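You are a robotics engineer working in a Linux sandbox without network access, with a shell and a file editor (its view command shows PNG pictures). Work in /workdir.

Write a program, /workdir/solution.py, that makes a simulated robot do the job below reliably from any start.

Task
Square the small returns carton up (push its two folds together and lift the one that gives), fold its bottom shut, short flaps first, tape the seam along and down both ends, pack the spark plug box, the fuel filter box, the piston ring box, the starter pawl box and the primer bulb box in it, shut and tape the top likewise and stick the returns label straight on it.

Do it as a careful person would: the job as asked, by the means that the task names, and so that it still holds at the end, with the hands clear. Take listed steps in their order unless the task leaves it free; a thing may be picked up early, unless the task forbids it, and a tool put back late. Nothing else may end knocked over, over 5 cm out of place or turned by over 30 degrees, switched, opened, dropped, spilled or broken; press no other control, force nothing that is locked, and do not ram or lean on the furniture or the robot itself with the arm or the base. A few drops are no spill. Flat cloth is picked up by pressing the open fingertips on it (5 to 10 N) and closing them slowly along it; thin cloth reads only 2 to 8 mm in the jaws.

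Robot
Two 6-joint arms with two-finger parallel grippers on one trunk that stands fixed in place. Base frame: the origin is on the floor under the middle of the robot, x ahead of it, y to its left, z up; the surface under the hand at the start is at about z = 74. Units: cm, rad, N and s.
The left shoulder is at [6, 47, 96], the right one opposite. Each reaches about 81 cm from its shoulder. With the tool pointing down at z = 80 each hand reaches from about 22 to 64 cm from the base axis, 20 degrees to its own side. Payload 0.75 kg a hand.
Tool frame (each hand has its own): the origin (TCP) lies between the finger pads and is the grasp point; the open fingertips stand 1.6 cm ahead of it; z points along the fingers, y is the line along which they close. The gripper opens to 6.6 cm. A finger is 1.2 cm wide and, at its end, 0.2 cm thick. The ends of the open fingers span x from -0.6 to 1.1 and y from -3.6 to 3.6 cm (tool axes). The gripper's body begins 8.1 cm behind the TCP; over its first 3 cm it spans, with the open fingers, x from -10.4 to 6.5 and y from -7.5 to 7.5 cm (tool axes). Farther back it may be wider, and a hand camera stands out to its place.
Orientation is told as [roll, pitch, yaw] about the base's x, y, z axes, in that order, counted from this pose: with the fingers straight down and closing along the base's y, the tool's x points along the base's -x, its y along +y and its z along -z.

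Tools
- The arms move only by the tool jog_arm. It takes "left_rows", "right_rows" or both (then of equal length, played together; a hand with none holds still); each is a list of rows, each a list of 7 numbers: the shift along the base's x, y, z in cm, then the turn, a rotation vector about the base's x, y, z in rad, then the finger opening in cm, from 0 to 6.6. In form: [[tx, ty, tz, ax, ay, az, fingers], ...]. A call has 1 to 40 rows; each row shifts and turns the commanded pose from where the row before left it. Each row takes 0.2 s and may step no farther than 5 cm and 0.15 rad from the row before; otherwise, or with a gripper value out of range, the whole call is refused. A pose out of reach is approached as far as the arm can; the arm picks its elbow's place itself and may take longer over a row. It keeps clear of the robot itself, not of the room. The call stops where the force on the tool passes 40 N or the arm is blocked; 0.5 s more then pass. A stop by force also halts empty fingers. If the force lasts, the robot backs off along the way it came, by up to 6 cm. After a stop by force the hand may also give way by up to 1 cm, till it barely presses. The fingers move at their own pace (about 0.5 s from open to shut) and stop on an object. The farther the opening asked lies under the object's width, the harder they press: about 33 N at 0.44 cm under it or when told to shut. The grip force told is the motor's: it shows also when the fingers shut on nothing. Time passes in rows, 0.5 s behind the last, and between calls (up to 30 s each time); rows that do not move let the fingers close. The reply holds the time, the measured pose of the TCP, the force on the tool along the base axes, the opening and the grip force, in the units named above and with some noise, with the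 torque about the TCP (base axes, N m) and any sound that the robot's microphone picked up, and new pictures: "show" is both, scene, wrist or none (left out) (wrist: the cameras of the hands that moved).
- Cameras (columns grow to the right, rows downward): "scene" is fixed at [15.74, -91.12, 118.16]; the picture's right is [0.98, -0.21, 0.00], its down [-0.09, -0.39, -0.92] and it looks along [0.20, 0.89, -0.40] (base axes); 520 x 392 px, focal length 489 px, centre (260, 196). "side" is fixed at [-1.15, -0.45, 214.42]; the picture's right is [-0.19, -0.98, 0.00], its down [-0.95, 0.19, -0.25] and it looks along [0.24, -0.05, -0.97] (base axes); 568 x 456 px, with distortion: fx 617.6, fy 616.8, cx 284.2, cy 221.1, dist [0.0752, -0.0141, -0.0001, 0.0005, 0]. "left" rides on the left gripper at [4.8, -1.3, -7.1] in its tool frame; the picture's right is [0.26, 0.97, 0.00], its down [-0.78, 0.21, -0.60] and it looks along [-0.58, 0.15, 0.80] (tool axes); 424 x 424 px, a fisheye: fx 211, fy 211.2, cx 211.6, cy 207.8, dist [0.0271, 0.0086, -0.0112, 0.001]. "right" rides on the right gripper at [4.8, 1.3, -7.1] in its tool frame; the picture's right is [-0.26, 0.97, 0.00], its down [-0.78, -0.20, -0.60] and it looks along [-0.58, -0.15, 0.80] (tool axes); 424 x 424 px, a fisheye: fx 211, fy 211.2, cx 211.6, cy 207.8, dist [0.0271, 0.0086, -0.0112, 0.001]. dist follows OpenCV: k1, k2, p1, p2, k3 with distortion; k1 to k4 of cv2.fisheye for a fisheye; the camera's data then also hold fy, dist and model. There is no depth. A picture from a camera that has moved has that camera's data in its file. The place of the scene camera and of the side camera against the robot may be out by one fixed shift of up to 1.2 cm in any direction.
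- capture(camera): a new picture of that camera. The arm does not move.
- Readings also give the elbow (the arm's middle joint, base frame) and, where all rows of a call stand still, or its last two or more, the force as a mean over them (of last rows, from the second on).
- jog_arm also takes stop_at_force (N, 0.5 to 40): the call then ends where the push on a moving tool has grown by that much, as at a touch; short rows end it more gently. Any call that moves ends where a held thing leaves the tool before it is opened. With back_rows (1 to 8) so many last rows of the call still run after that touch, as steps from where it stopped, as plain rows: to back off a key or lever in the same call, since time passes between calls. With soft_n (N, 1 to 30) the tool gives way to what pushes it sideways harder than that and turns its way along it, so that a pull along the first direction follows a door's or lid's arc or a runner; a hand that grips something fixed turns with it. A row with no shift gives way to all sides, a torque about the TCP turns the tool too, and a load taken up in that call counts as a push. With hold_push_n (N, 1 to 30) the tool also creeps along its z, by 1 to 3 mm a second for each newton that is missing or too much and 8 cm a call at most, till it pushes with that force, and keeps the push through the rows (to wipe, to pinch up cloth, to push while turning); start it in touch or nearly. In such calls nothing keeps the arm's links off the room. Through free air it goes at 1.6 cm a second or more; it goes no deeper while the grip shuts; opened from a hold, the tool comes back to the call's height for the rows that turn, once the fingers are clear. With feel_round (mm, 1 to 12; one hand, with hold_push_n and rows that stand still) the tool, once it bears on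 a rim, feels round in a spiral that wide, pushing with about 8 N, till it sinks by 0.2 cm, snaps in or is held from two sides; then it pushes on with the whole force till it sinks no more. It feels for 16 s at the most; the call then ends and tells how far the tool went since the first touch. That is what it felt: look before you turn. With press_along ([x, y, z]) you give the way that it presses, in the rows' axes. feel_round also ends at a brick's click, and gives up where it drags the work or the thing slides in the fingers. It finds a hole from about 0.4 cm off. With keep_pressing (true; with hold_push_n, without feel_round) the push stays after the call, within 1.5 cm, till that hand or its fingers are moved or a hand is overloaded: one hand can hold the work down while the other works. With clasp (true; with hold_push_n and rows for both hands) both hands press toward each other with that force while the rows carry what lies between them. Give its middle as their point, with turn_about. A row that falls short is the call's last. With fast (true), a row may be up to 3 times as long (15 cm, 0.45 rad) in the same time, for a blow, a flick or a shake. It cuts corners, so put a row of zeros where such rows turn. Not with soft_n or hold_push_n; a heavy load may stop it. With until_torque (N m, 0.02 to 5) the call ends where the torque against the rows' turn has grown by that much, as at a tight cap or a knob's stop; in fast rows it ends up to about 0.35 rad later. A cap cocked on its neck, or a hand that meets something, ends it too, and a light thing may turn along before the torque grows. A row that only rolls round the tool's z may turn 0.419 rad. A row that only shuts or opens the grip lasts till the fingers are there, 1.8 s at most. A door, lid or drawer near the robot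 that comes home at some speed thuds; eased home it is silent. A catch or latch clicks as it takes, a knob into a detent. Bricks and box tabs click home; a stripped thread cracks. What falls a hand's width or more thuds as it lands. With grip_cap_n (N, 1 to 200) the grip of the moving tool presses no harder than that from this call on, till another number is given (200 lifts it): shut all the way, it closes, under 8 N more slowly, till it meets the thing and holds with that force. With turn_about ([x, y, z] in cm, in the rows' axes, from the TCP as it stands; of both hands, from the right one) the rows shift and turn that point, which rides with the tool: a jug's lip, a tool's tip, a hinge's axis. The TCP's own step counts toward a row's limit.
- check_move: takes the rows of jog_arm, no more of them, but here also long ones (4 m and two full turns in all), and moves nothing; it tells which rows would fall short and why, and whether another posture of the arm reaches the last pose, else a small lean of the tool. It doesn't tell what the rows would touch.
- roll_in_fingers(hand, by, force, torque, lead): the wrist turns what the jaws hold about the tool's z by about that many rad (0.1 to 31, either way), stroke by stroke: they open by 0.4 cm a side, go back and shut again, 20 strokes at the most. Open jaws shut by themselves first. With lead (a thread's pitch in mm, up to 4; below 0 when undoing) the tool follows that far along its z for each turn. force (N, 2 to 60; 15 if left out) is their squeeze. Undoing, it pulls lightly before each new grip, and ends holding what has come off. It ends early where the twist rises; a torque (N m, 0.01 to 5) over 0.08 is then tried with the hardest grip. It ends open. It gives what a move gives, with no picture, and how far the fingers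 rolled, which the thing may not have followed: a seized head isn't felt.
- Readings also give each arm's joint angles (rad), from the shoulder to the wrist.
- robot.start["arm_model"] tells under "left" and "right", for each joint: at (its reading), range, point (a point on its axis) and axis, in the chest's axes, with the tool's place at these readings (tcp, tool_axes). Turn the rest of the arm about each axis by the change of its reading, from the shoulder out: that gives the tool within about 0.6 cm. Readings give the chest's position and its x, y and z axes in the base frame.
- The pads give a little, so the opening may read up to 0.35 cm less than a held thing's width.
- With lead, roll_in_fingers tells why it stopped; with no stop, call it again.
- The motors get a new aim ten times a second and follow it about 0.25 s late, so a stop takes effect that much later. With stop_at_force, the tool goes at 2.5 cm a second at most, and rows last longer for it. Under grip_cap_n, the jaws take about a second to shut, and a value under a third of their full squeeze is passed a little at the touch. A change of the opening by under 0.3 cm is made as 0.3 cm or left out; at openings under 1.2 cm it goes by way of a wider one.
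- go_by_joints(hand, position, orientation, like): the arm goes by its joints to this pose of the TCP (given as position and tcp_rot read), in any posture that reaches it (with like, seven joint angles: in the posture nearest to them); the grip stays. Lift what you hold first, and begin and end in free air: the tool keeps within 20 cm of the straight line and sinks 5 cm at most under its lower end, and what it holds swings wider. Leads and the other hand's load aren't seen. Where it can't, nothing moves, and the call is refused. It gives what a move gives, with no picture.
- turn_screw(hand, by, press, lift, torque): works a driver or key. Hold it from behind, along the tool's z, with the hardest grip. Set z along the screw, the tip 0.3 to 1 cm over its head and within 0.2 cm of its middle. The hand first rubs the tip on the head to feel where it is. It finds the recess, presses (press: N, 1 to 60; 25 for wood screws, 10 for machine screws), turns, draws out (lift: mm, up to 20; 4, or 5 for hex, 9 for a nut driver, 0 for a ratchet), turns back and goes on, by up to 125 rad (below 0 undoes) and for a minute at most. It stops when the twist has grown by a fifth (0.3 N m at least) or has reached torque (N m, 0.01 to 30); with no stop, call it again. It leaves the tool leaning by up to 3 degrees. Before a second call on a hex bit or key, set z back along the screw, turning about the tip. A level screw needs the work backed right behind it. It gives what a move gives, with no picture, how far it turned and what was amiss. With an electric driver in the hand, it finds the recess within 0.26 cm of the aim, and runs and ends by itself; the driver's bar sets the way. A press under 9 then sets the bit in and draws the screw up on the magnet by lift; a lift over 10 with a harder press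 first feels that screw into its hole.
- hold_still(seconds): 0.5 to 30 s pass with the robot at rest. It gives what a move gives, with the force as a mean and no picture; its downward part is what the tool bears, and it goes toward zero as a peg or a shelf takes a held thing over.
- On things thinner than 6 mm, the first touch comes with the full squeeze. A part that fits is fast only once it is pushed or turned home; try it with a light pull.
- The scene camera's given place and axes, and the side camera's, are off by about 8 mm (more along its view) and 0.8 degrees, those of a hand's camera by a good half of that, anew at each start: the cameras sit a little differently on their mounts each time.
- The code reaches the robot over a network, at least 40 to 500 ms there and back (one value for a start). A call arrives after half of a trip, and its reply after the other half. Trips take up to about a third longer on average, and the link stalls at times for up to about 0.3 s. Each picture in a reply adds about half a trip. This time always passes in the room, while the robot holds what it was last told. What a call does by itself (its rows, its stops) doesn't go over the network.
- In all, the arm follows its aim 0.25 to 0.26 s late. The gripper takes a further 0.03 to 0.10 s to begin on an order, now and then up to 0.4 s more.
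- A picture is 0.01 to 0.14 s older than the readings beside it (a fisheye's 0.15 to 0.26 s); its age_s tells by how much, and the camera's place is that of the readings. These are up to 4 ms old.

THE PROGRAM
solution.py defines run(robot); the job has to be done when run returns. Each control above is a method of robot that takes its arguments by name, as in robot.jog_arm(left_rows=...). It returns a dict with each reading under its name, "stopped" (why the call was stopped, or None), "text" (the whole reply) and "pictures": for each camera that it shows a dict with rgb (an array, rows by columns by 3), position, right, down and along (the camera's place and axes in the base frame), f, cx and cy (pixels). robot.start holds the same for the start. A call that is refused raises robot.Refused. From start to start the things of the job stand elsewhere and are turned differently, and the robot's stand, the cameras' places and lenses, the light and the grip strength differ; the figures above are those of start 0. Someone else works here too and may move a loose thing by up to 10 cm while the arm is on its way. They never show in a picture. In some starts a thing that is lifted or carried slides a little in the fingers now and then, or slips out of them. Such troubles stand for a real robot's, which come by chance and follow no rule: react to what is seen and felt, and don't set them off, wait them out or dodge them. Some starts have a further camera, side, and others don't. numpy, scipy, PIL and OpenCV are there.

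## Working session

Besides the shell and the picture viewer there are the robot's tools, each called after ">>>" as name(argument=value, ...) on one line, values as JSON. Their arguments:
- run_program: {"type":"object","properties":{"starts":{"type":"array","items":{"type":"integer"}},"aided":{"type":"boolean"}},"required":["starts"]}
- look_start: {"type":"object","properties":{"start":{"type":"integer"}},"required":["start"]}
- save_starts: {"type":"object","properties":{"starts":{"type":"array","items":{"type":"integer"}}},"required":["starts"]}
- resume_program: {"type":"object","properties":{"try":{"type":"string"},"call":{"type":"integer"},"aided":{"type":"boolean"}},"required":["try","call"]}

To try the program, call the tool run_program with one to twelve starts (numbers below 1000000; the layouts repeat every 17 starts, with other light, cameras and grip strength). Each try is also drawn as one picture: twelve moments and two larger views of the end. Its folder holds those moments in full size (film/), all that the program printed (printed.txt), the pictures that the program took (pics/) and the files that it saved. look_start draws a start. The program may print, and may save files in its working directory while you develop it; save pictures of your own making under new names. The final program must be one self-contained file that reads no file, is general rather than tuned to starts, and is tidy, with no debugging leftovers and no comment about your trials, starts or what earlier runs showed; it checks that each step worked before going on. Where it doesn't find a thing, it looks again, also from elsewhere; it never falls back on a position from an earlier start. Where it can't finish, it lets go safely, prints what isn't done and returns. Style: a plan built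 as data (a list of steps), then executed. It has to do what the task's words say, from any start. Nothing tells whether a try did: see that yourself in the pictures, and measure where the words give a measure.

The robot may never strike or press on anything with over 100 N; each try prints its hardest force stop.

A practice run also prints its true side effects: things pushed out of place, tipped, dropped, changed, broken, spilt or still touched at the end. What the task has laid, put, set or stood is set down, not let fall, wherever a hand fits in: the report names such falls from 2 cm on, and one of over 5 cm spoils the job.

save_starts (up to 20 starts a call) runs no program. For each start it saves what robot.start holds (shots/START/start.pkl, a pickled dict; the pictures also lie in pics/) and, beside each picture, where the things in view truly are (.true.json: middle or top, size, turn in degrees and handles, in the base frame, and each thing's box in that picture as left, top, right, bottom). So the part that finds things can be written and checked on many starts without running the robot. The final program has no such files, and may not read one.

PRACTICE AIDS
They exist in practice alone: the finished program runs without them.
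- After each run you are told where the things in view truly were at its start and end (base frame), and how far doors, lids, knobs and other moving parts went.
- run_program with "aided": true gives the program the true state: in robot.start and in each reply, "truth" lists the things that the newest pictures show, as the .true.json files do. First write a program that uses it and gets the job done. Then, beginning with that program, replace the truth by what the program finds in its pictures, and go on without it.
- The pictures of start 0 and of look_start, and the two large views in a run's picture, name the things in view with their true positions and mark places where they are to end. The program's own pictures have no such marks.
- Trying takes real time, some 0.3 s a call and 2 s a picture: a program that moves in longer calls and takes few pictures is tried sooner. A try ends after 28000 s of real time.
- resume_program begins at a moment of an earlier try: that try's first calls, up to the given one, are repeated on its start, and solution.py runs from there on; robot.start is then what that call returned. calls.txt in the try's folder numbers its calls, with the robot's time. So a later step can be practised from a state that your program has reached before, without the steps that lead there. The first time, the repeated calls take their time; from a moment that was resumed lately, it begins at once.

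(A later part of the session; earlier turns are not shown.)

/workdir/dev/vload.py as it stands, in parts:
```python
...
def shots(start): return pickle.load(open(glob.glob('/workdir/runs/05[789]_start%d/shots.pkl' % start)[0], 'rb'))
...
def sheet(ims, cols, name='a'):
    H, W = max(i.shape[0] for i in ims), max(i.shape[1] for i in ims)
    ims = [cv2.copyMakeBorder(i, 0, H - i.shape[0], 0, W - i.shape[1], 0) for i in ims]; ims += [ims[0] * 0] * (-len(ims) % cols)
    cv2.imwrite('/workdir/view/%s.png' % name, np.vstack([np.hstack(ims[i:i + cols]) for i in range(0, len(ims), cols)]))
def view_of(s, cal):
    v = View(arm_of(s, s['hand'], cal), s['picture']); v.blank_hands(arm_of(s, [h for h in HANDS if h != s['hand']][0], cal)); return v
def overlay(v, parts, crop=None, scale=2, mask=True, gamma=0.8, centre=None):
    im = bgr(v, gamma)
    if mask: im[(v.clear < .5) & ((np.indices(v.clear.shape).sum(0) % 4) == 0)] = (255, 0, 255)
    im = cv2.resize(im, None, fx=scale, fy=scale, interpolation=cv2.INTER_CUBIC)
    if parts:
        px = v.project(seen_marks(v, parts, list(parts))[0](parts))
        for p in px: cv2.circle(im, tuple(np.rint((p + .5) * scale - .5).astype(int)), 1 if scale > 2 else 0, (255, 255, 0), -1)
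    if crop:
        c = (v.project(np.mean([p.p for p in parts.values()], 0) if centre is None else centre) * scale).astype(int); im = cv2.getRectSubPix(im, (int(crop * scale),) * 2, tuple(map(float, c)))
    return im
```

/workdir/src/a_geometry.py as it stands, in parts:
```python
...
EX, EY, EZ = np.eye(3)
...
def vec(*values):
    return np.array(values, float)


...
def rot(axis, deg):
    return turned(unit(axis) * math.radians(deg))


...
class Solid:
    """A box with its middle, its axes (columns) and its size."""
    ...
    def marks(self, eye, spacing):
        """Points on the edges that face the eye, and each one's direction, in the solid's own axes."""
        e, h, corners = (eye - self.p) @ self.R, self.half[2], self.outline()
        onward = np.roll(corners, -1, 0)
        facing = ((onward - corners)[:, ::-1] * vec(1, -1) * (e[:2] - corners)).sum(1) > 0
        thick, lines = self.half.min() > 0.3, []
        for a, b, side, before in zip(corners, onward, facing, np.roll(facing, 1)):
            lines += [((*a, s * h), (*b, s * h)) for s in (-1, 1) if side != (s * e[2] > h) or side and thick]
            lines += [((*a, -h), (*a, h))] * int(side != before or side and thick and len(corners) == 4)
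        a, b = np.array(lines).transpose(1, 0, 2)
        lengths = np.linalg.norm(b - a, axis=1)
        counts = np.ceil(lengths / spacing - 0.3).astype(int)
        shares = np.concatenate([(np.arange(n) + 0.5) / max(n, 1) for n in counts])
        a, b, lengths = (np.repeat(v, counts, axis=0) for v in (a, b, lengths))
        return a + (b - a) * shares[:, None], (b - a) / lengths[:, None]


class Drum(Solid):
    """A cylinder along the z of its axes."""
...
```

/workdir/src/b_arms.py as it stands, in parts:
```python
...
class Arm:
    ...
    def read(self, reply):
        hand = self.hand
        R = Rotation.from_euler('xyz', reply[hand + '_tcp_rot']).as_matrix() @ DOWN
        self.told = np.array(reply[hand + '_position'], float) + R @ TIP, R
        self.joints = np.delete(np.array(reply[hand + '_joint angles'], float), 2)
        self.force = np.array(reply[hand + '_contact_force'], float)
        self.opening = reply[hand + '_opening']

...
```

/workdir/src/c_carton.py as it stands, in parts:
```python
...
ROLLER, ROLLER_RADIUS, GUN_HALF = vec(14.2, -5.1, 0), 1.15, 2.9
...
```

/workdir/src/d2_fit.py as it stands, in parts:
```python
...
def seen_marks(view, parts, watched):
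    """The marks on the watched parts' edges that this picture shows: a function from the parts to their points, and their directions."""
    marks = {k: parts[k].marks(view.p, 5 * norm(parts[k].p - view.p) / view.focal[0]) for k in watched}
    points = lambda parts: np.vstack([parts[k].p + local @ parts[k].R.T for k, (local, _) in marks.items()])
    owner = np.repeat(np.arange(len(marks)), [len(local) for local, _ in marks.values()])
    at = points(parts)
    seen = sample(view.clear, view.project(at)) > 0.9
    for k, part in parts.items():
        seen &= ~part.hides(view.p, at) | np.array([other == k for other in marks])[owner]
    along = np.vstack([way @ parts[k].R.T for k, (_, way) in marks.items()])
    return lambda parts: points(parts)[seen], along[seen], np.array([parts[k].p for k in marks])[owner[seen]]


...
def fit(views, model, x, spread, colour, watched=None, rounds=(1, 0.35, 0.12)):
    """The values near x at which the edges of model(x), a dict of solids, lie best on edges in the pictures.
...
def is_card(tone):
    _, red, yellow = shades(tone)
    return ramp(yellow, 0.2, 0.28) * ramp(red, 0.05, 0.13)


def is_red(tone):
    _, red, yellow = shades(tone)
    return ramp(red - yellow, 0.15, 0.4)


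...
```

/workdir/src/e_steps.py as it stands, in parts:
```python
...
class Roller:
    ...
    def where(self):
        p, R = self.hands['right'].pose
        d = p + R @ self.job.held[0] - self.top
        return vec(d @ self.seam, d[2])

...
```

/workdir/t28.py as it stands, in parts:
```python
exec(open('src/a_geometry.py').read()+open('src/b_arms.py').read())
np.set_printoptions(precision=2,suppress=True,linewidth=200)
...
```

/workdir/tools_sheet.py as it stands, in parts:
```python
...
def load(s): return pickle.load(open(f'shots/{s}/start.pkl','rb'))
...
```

View /workdir/view/a.png

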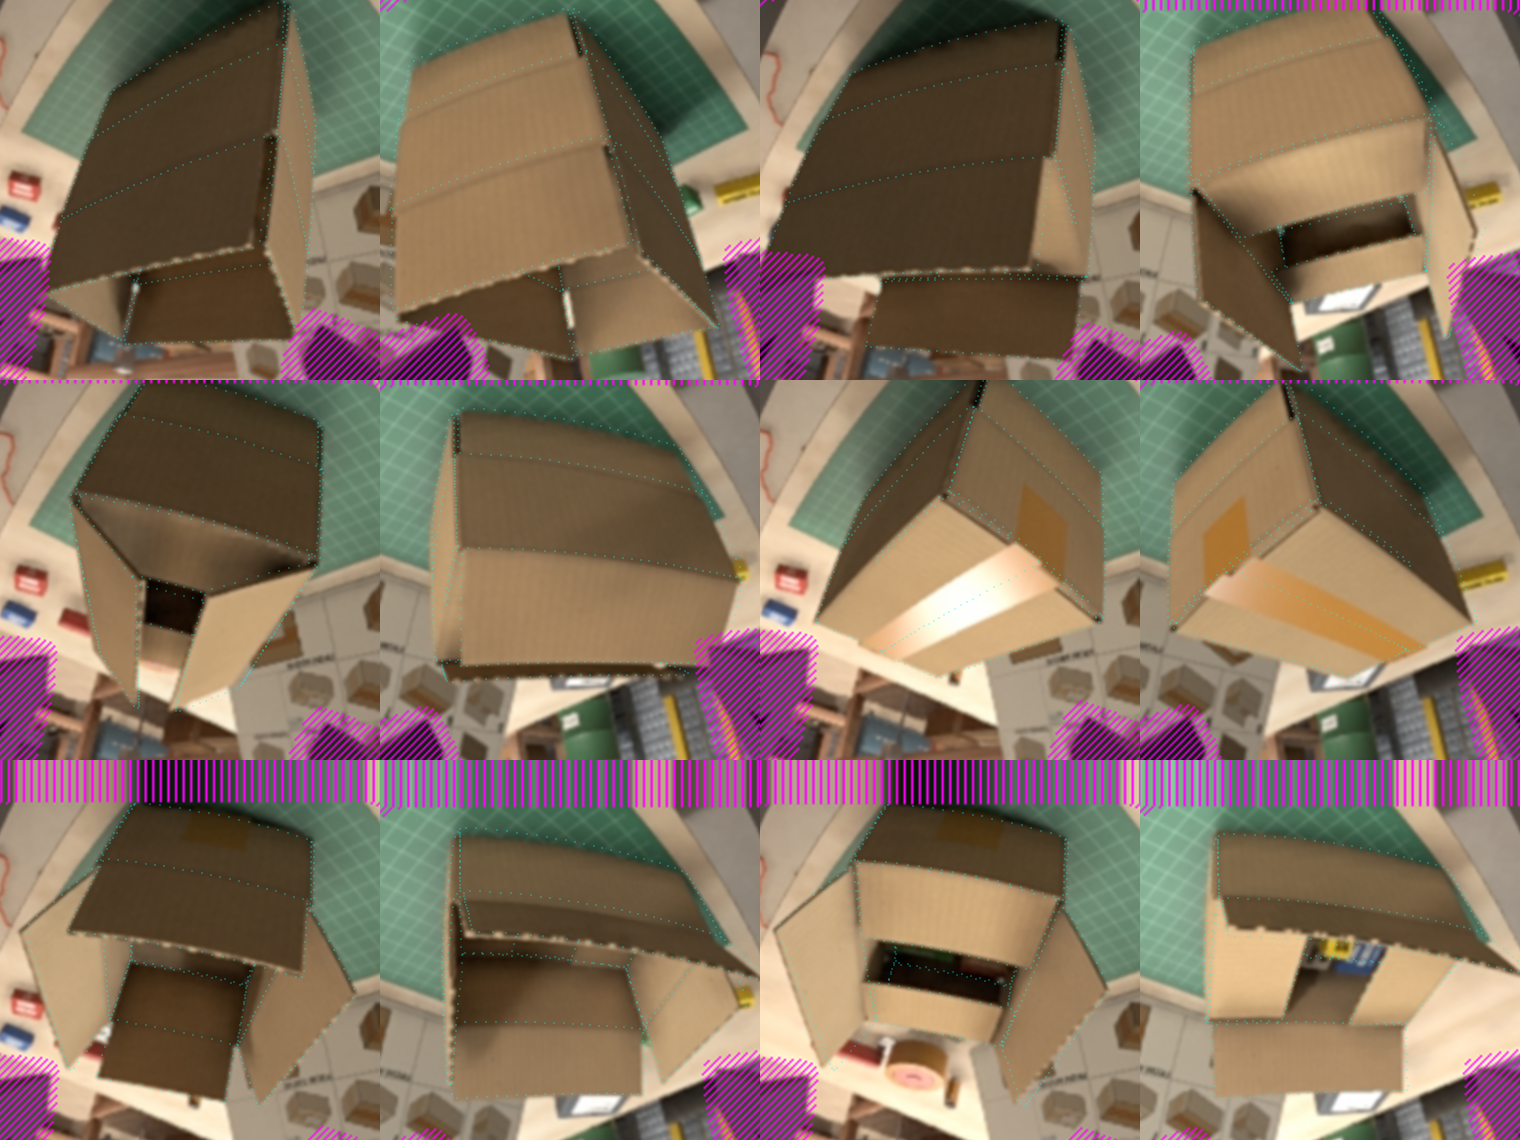

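```bash
cd /workdir && cat > v7.py <<'E'
exec(open('dev/vload.py').read())
C=pickle.load(open('view/cal.pkl','rb')); ims=[]
def gun(x,P):
    G=rot(EZ,x[2]); g=vec(x[0],x[1],76.9)
    return {'handle':Solid(g+G@vec(P[0],P[1],0),G@rot(EZ,P[10]),(P[2],P[3],P[4])),'roll':Drum(g+G@vec(P[5],P[6],0),G,(P[7],P[7],4.8)),'hub':Drum(g+G@vec(P[5],P[6],0),G,(P[8],P[8],P[9])),'roller':Drum(g+G@ROLLER,G,(2.3,2.3,5.6))}
P0=vec(-9.3,-1.7,12,2.2,3.4,2.9,.7,11,7.6,5.2,0)
col=lambda t: np.maximum(is_red(t),is_card(t))
R=[]
for st in range(1,12):
    S,T=shots(st); cal,mat=C[st]; x=vec(*(mat[:2]+(11.4,-32.1)),10)
    V=[view_of(s,cal) for s in S if s['hand']=='right']; P=P0.copy()
    for it in range(2):
      for idx,w in (([0,1,10],['handle']),([2,3,4],['handle']),([5,6,7],['roll']),([8,9],['hub'])):
        def m(u): Q=P.copy(); Q[idx]=u; return gun(x,Q)
        P[idx]=fit(V,m,P[idx],np.where(np.array(idx)==10,2,.3),col,w,(1,.3))[0]
    R.append(P)
    if st in(2,6,9): ims+=[overlay(v,gun(x,P),250,1.5,mask=False) for v in (V[7],V[-1],V[2],V[8])]
print(np.median(R,0),np.std(R,0),sep='\n'); sheet(ims,4)
E
python v7.py
```

```text
[-8.95 -1.83 12.    2.2   3.39  3.75  0.98 10.96  7.6   5.2  -0.45]
[0.12 0.05 0.   0.   0.   0.05 0.05 0.08 0.   0.   0.59]
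```

View /workdir/view/a.png

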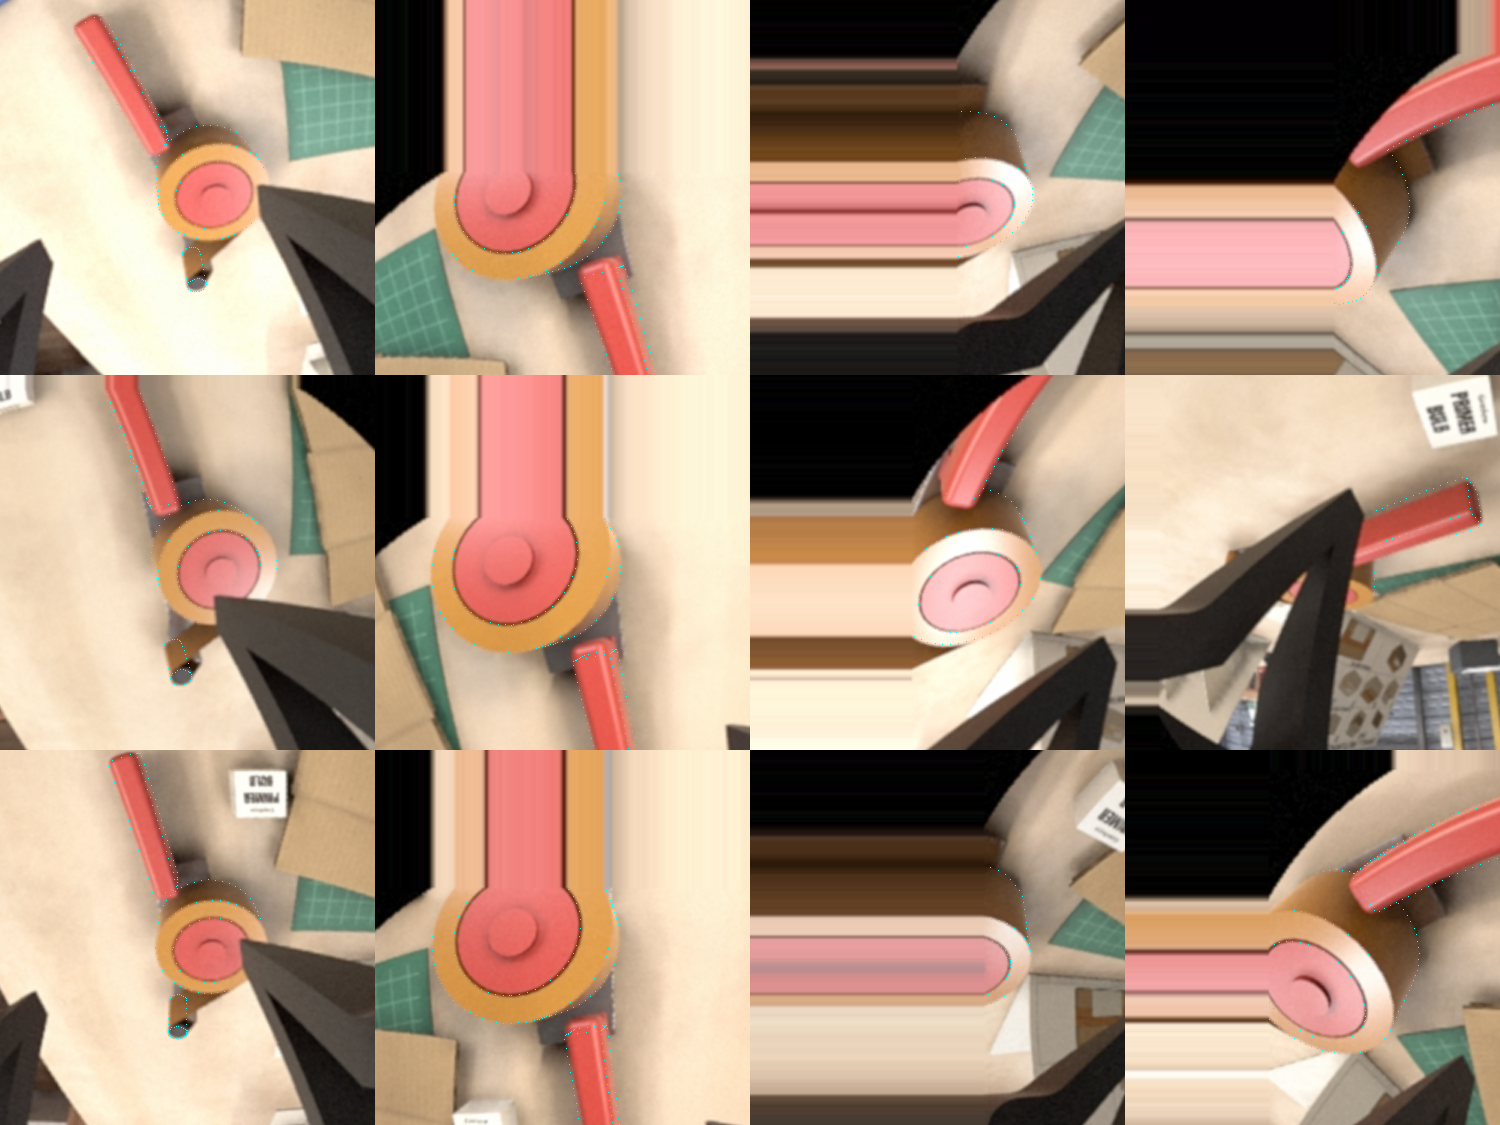

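```bash
cd /workdir && python - <<'E'
s=open('src/a_geometry.py').read()
s=s.replace("return a + (b - a) * shares[:, None], (b - a) / lengths[:, None]","return (a + (b - a) * shares[:, None]) / self.half, (b - a) / lengths[:, None]")
s=s.replace('''"""Points on the edges that face the eye, and each one's direction, in the solid's own axes."""''','''"""Points on the edges that face the eye (in halves of the size) and each one's direction, in the solid's own axes."""''')
open('src/a_geometry.py','w').write(s)
s=open('src/d2_fit.py').read()
s=s.replace("parts[k].p + local @ parts[k].R.T for","parts[k].p + local * parts[k].half @ parts[k].R.T for")
open('src/d2_fit.py','w').write(s)
s=open('dev/vload.py').read()
s=s.replace("1 if scale > 2 else 0","1 if scale > 1.4 else 0").replace("im = cv2.getRectSubPix(im, (int(crop * scale),) * 2, tuple(map(float, c)))","n = int(crop * scale); c = np.clip(c - n // 2, 0, len(im) - n); im = im[c[1]:c[1] + n, c[0]:c[0] + n]")
open('dev/vload.py','w').write(s)
E
cat > v7.py <<'E'
exec(open('dev/vload.py').read())
C=pickle.load(open('view/cal.pkl','rb')); ims=[]
def gun(x,P):
    G=rot(EZ,x[2]); g=vec(x[0],x[1],76.9)
    return {'handle':Solid(g+G@P[:3],G,P[3:6]),'roll':Drum(g+G@P[6:9],G,(P[9],P[9],P[10])),'hub':Drum(g+G@vec(P[6],P[7],P[12]-.1),G,(P[11],P[11],.2)),'roller':Drum(g+G@vec(P[13],P[14],P[16]-2.5),G,(P[15],P[15],5))}
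P0=vec(-9.1,-1.8,0,12.5,2.2,3.4, 3.7,1,0,11,4.8, 7.6,2.6, 14.2,-5.1,2.3,2.8)
col=lambda t: np.maximum(is_red(t),is_card(t))
R=[]
for st in range(1,12):
    S,T=shots(st); cal,mat=C[st]; x=vec(*(mat[:2]+(11.4,-32.1)),10)
    V=[view_of(s,cal) for s in S if s['hand']=='right']; P=P0.copy()
    for it in range(2):
      for idx,w in (([0,3],['handle']),([1,2,4,5],['handle']),([8,9,10],['roll']),([6,7,11,12],['hub']),([13,14,15,16],['roller'])):
        def m(u): Q=P.copy(); Q[idx]=u; return gun(x,Q)
        P[idx]=fit(V,m,P[idx],[.25]*len(idx),col if w!=['roller'] else lambda t:t[...,0]*0+1,w,(1,.3))[0]
    R.append(P)
    if st in(6,9): ims+=[overlay(v,gun(x,P),c,500/c,mask=False,centre=vec(*x[:2],77)) for v,c in ((V[7],190),(V[-1],300),(V[2],150))]
print(np.median(R,0),np.std(R,0),sep='\n'); sheet(ims,3)
E
python v7.py
```

```text
[-8.74 -1.77  0.09 12.75  1.88  3.11  3.65  0.95  0.15 10.85  4.77  7.58  2.66 14.27 -5.01  2.34  2.62]
[0.06 0.06 0.08 0.13 0.14 0.17 0.05 0.03 0.08 0.03 0.04 0.02 0.07 0.06 0.05 0.04 0.1 ]
```

View /workdir/view/a.png

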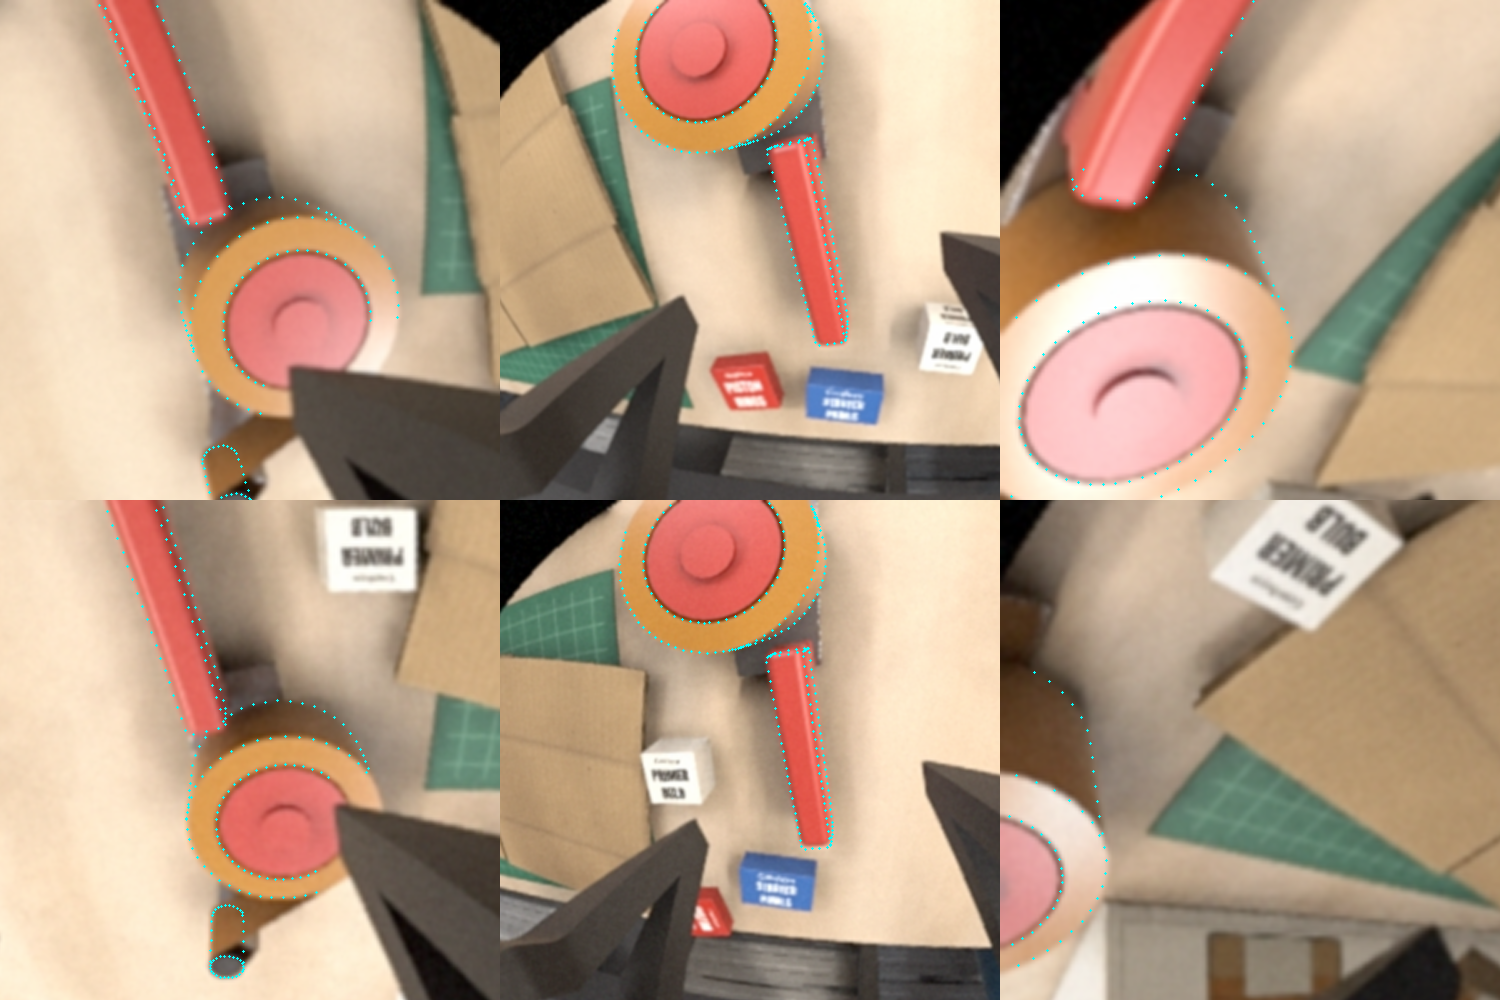

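```bash
cd /workdir && ls -la . src dev && wc -l src/* dev/*.py
```

```text
.:
total 284
drwxr-xr-x 11 agent agent  4096 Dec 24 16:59 .
drwxr-xr-x 22 root  root   4096 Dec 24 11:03 ..
drwxr-xr-x  2 agent agent  4096 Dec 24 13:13 __pycache__
drwxr-xr-x  2 agent agent  4096 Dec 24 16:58 dev
-rw-r--r--  1 agent agent   250 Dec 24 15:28 dry.sh
-rwxr-xr-x  1 agent agent    94 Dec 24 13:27 mk.sh
-rw-r--r--  1 agent agent  2376 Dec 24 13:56 mock.py
-rw-r--r--  1 agent agent  1245 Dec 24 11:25 mont.py
drwxr-xr-x  2 agent agent  4096 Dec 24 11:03 pics
drwxr-xr-x 69 agent agent  4096 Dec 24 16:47 runs
drwxr-xr-x 19 agent agent  4096 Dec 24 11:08 shots
-rw-r--r--  1 agent agent 65144 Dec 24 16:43 solution.py
drwxr-xr-x  2 agent agent  4096 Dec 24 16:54 src
drwxr-xr-x  3 agent agent  4096 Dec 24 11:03 start0
drwxr-xr-x  2 agent agent 12288 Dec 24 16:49 state
-rw-r--r--  1 agent agent   773 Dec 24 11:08 t1.py
-rw-r--r--  1 agent agent   931 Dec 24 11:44 t10.py
-rw-r--r--  1 agent agent  1128 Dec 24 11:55 t11.py
-rw-r--r--  1 agent agent   435 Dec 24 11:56 t12.py
-rw-r--r--  1 agent agent  1037 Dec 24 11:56 t13.py
-rw-r--r--  1 agent agent   980 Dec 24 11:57 t14.py
-rw-r--r--  1 agent agent   653 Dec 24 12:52 t15.py
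-rw-r--r--  1 agent agent   557 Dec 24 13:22 t16.py
-rw-r--r--  1 agent agent   655 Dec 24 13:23 t17.py
-rw-r--r--  1 agent agent   736 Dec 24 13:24 t18.py
-rw-r--r--  1 agent agent   489 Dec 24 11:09 t2.py
-rw-r--r--  1 agent agent   847 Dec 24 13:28 t20.py
-rw-r--r--  1 agent agent   470 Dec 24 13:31 t21.py
-rw-r--r--  1 agent agent   924 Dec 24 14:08 t22.py
-rw-r--r--  1 agent agent   670 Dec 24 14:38 t23.py
-rw-r--r--  1 agent agent   651 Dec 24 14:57 t24.py
-rw-r--r--  1 agent agent   737 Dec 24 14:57 t25.py
-rw-r--r--  1 agent agent   825 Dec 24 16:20 t26.py
-rw-r--r--  1 agent agent  2789 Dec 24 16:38 t27.py
-rw-r--r--  1 agent agent  2988 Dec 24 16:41 t28.py
-rw-r--r--  1 agent agent   472 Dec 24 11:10 t3.py
-rw-r--r--  1 agent agent   417 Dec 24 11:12 t4.py
-rw-r--r--  1 agent agent   520 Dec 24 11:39 t5.py
-rw-r--r--  1 agent agent   415 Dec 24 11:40 t6.py
-rw-r--r--  1 agent agent   367 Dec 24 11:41 t7.py
-rw-r--r--  1 agent agent  2083 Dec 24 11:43 t8.py
-rw-r--r--  1 agent agent  1899 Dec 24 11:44 t9.py
-rw-r--r--  1 agent agent   559 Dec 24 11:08 tools_sheet.py
-rw-r--r--  1 agent agent   463 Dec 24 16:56 v1.py
-rw-r--r--  1 agent agent   659 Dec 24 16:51 v2.py
-rw-r--r--  1 agent agent  1749 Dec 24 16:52 v3.py
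-rw-r--r--  1 agent agent  1288 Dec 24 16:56 v4.py
-rw-r--r--  1 agent agent  1789 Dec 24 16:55 v5.py
-rw-r--r--  1 agent agent   876 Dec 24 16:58 v6.py
-rw-r--r--  1 agent agent  1169 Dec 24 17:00 v7.py
drwxr-xr-x  2 agent agent  4096 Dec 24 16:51 view
-rw-r--r--  1 agent agent   613 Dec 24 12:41 zoom.py

dev:
total 152
drwxr-xr-x  2 agent agent  4096 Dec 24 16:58 .
drwxr-xr-x 11 agent agent  4096 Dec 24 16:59 ..
-rw-r--r--  1 agent agent  9933 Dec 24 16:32 aid.py
-rw-r--r--  1 agent agent  3332 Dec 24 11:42 base.py
-rw-r--r--  1 agent agent  3007 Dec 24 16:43 cap.py
-rw-r--r--  1 agent agent  1926 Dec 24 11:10 e1.py
-rw-r--r--  1 agent agent  1583 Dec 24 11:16 e2.py
-rw-r--r--  1 agent agent  1531 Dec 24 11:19 e3.py
-rw-r--r--  1 agent agent  2081 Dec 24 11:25 e4.py
-rw-r--r--  1 agent agent   799 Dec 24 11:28 e5.py
-rw-r--r--  1 agent agent  1143 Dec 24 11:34 e6.py
-rw-r--r--  1 agent agent 24565 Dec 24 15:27 e_steps_nearwall.py
-rw-r--r--  1 agent agent  2160 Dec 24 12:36 g1.py
-rw-r--r--  1 agent agent  4701 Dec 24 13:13 g2.py
-rw-r--r--  1 agent agent  8228 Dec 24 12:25 m1.py
-rw-r--r--  1 agent agent  1142 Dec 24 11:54 m2.py
-rw-r--r--  1 agent agent  4419 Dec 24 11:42 matfit.py
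-rw-r--r--  1 agent agent  7782 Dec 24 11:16 motion0.py
-rw-r--r--  1 agent agent  1757 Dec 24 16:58 oldset.py
-rw-r--r--  1 agent agent  2291 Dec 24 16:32 truth_eyes.py
-rw-r--r--  1 agent agent  2506 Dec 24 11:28 util.py
-rw-r--r--  1 agent agent  1975 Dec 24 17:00 vload.py
-rw-r--r--  1 agent agent   739 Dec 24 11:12 vt.py
-rw-r--r--  1 agent agent  1011 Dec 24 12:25 x1.py
-rw-r--r--  1 agent agent   281 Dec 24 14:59 x2.py
-rw-r--r--  1 agent agent  2631 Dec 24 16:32 x3.py

src:
total 92
drwxr-xr-x  2 agent agent  4096 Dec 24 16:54 .
drwxr-xr-x 11 agent agent  4096 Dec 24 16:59 ..
-rw-r--r--  1 agent agent  4448 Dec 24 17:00 a_geometry.py
-rw-r--r--  1 agent agent 19215 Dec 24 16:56 b_arms.py
-rw-r--r--  1 agent agent  3943 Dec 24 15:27 c_carton.py
-rw-r--r--  1 agent agent  9103 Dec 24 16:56 d1_camera.py
-rw-r--r--  1 agent agent  9130 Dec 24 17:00 d2_fit.py
-rw-r--r--  1 agent agent 24125 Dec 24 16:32 e_steps.py
-rw-r--r--  1 agent agent  1067 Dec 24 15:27 f_plan.py
   139 src/a_geometry.py
   375 src/b_arms.py
    85 src/c_carton.py
   174 src/d1_camera.py
   169 src/d2_fit.py
   505 src/e_steps.py
    37 src/f_plan.py
   165 dev/aid.py
   107 dev/base.py
    49 dev/cap.py
    29 dev/e1.py
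    29 dev/e2.py
    32 dev/e3.py
    42 dev/e4.py
    14 dev/e5.py
    22 dev/e6.py
   513 dev/e_steps_nearwall.py
    46 dev/g1.py
    87 dev/g2.py
   146 dev/m1.py
    24 dev/m2.py
    78 dev/matfit.py
   185 dev/motion0.py
    19 dev/oldset.py
    38 dev/truth_eyes.py
    50 dev/util.py
    24 dev/vload.py
    15 dev/vt.py
    18 dev/x1.py
     8 dev/x2.py
    64 dev/x3.py
  3288 total
```

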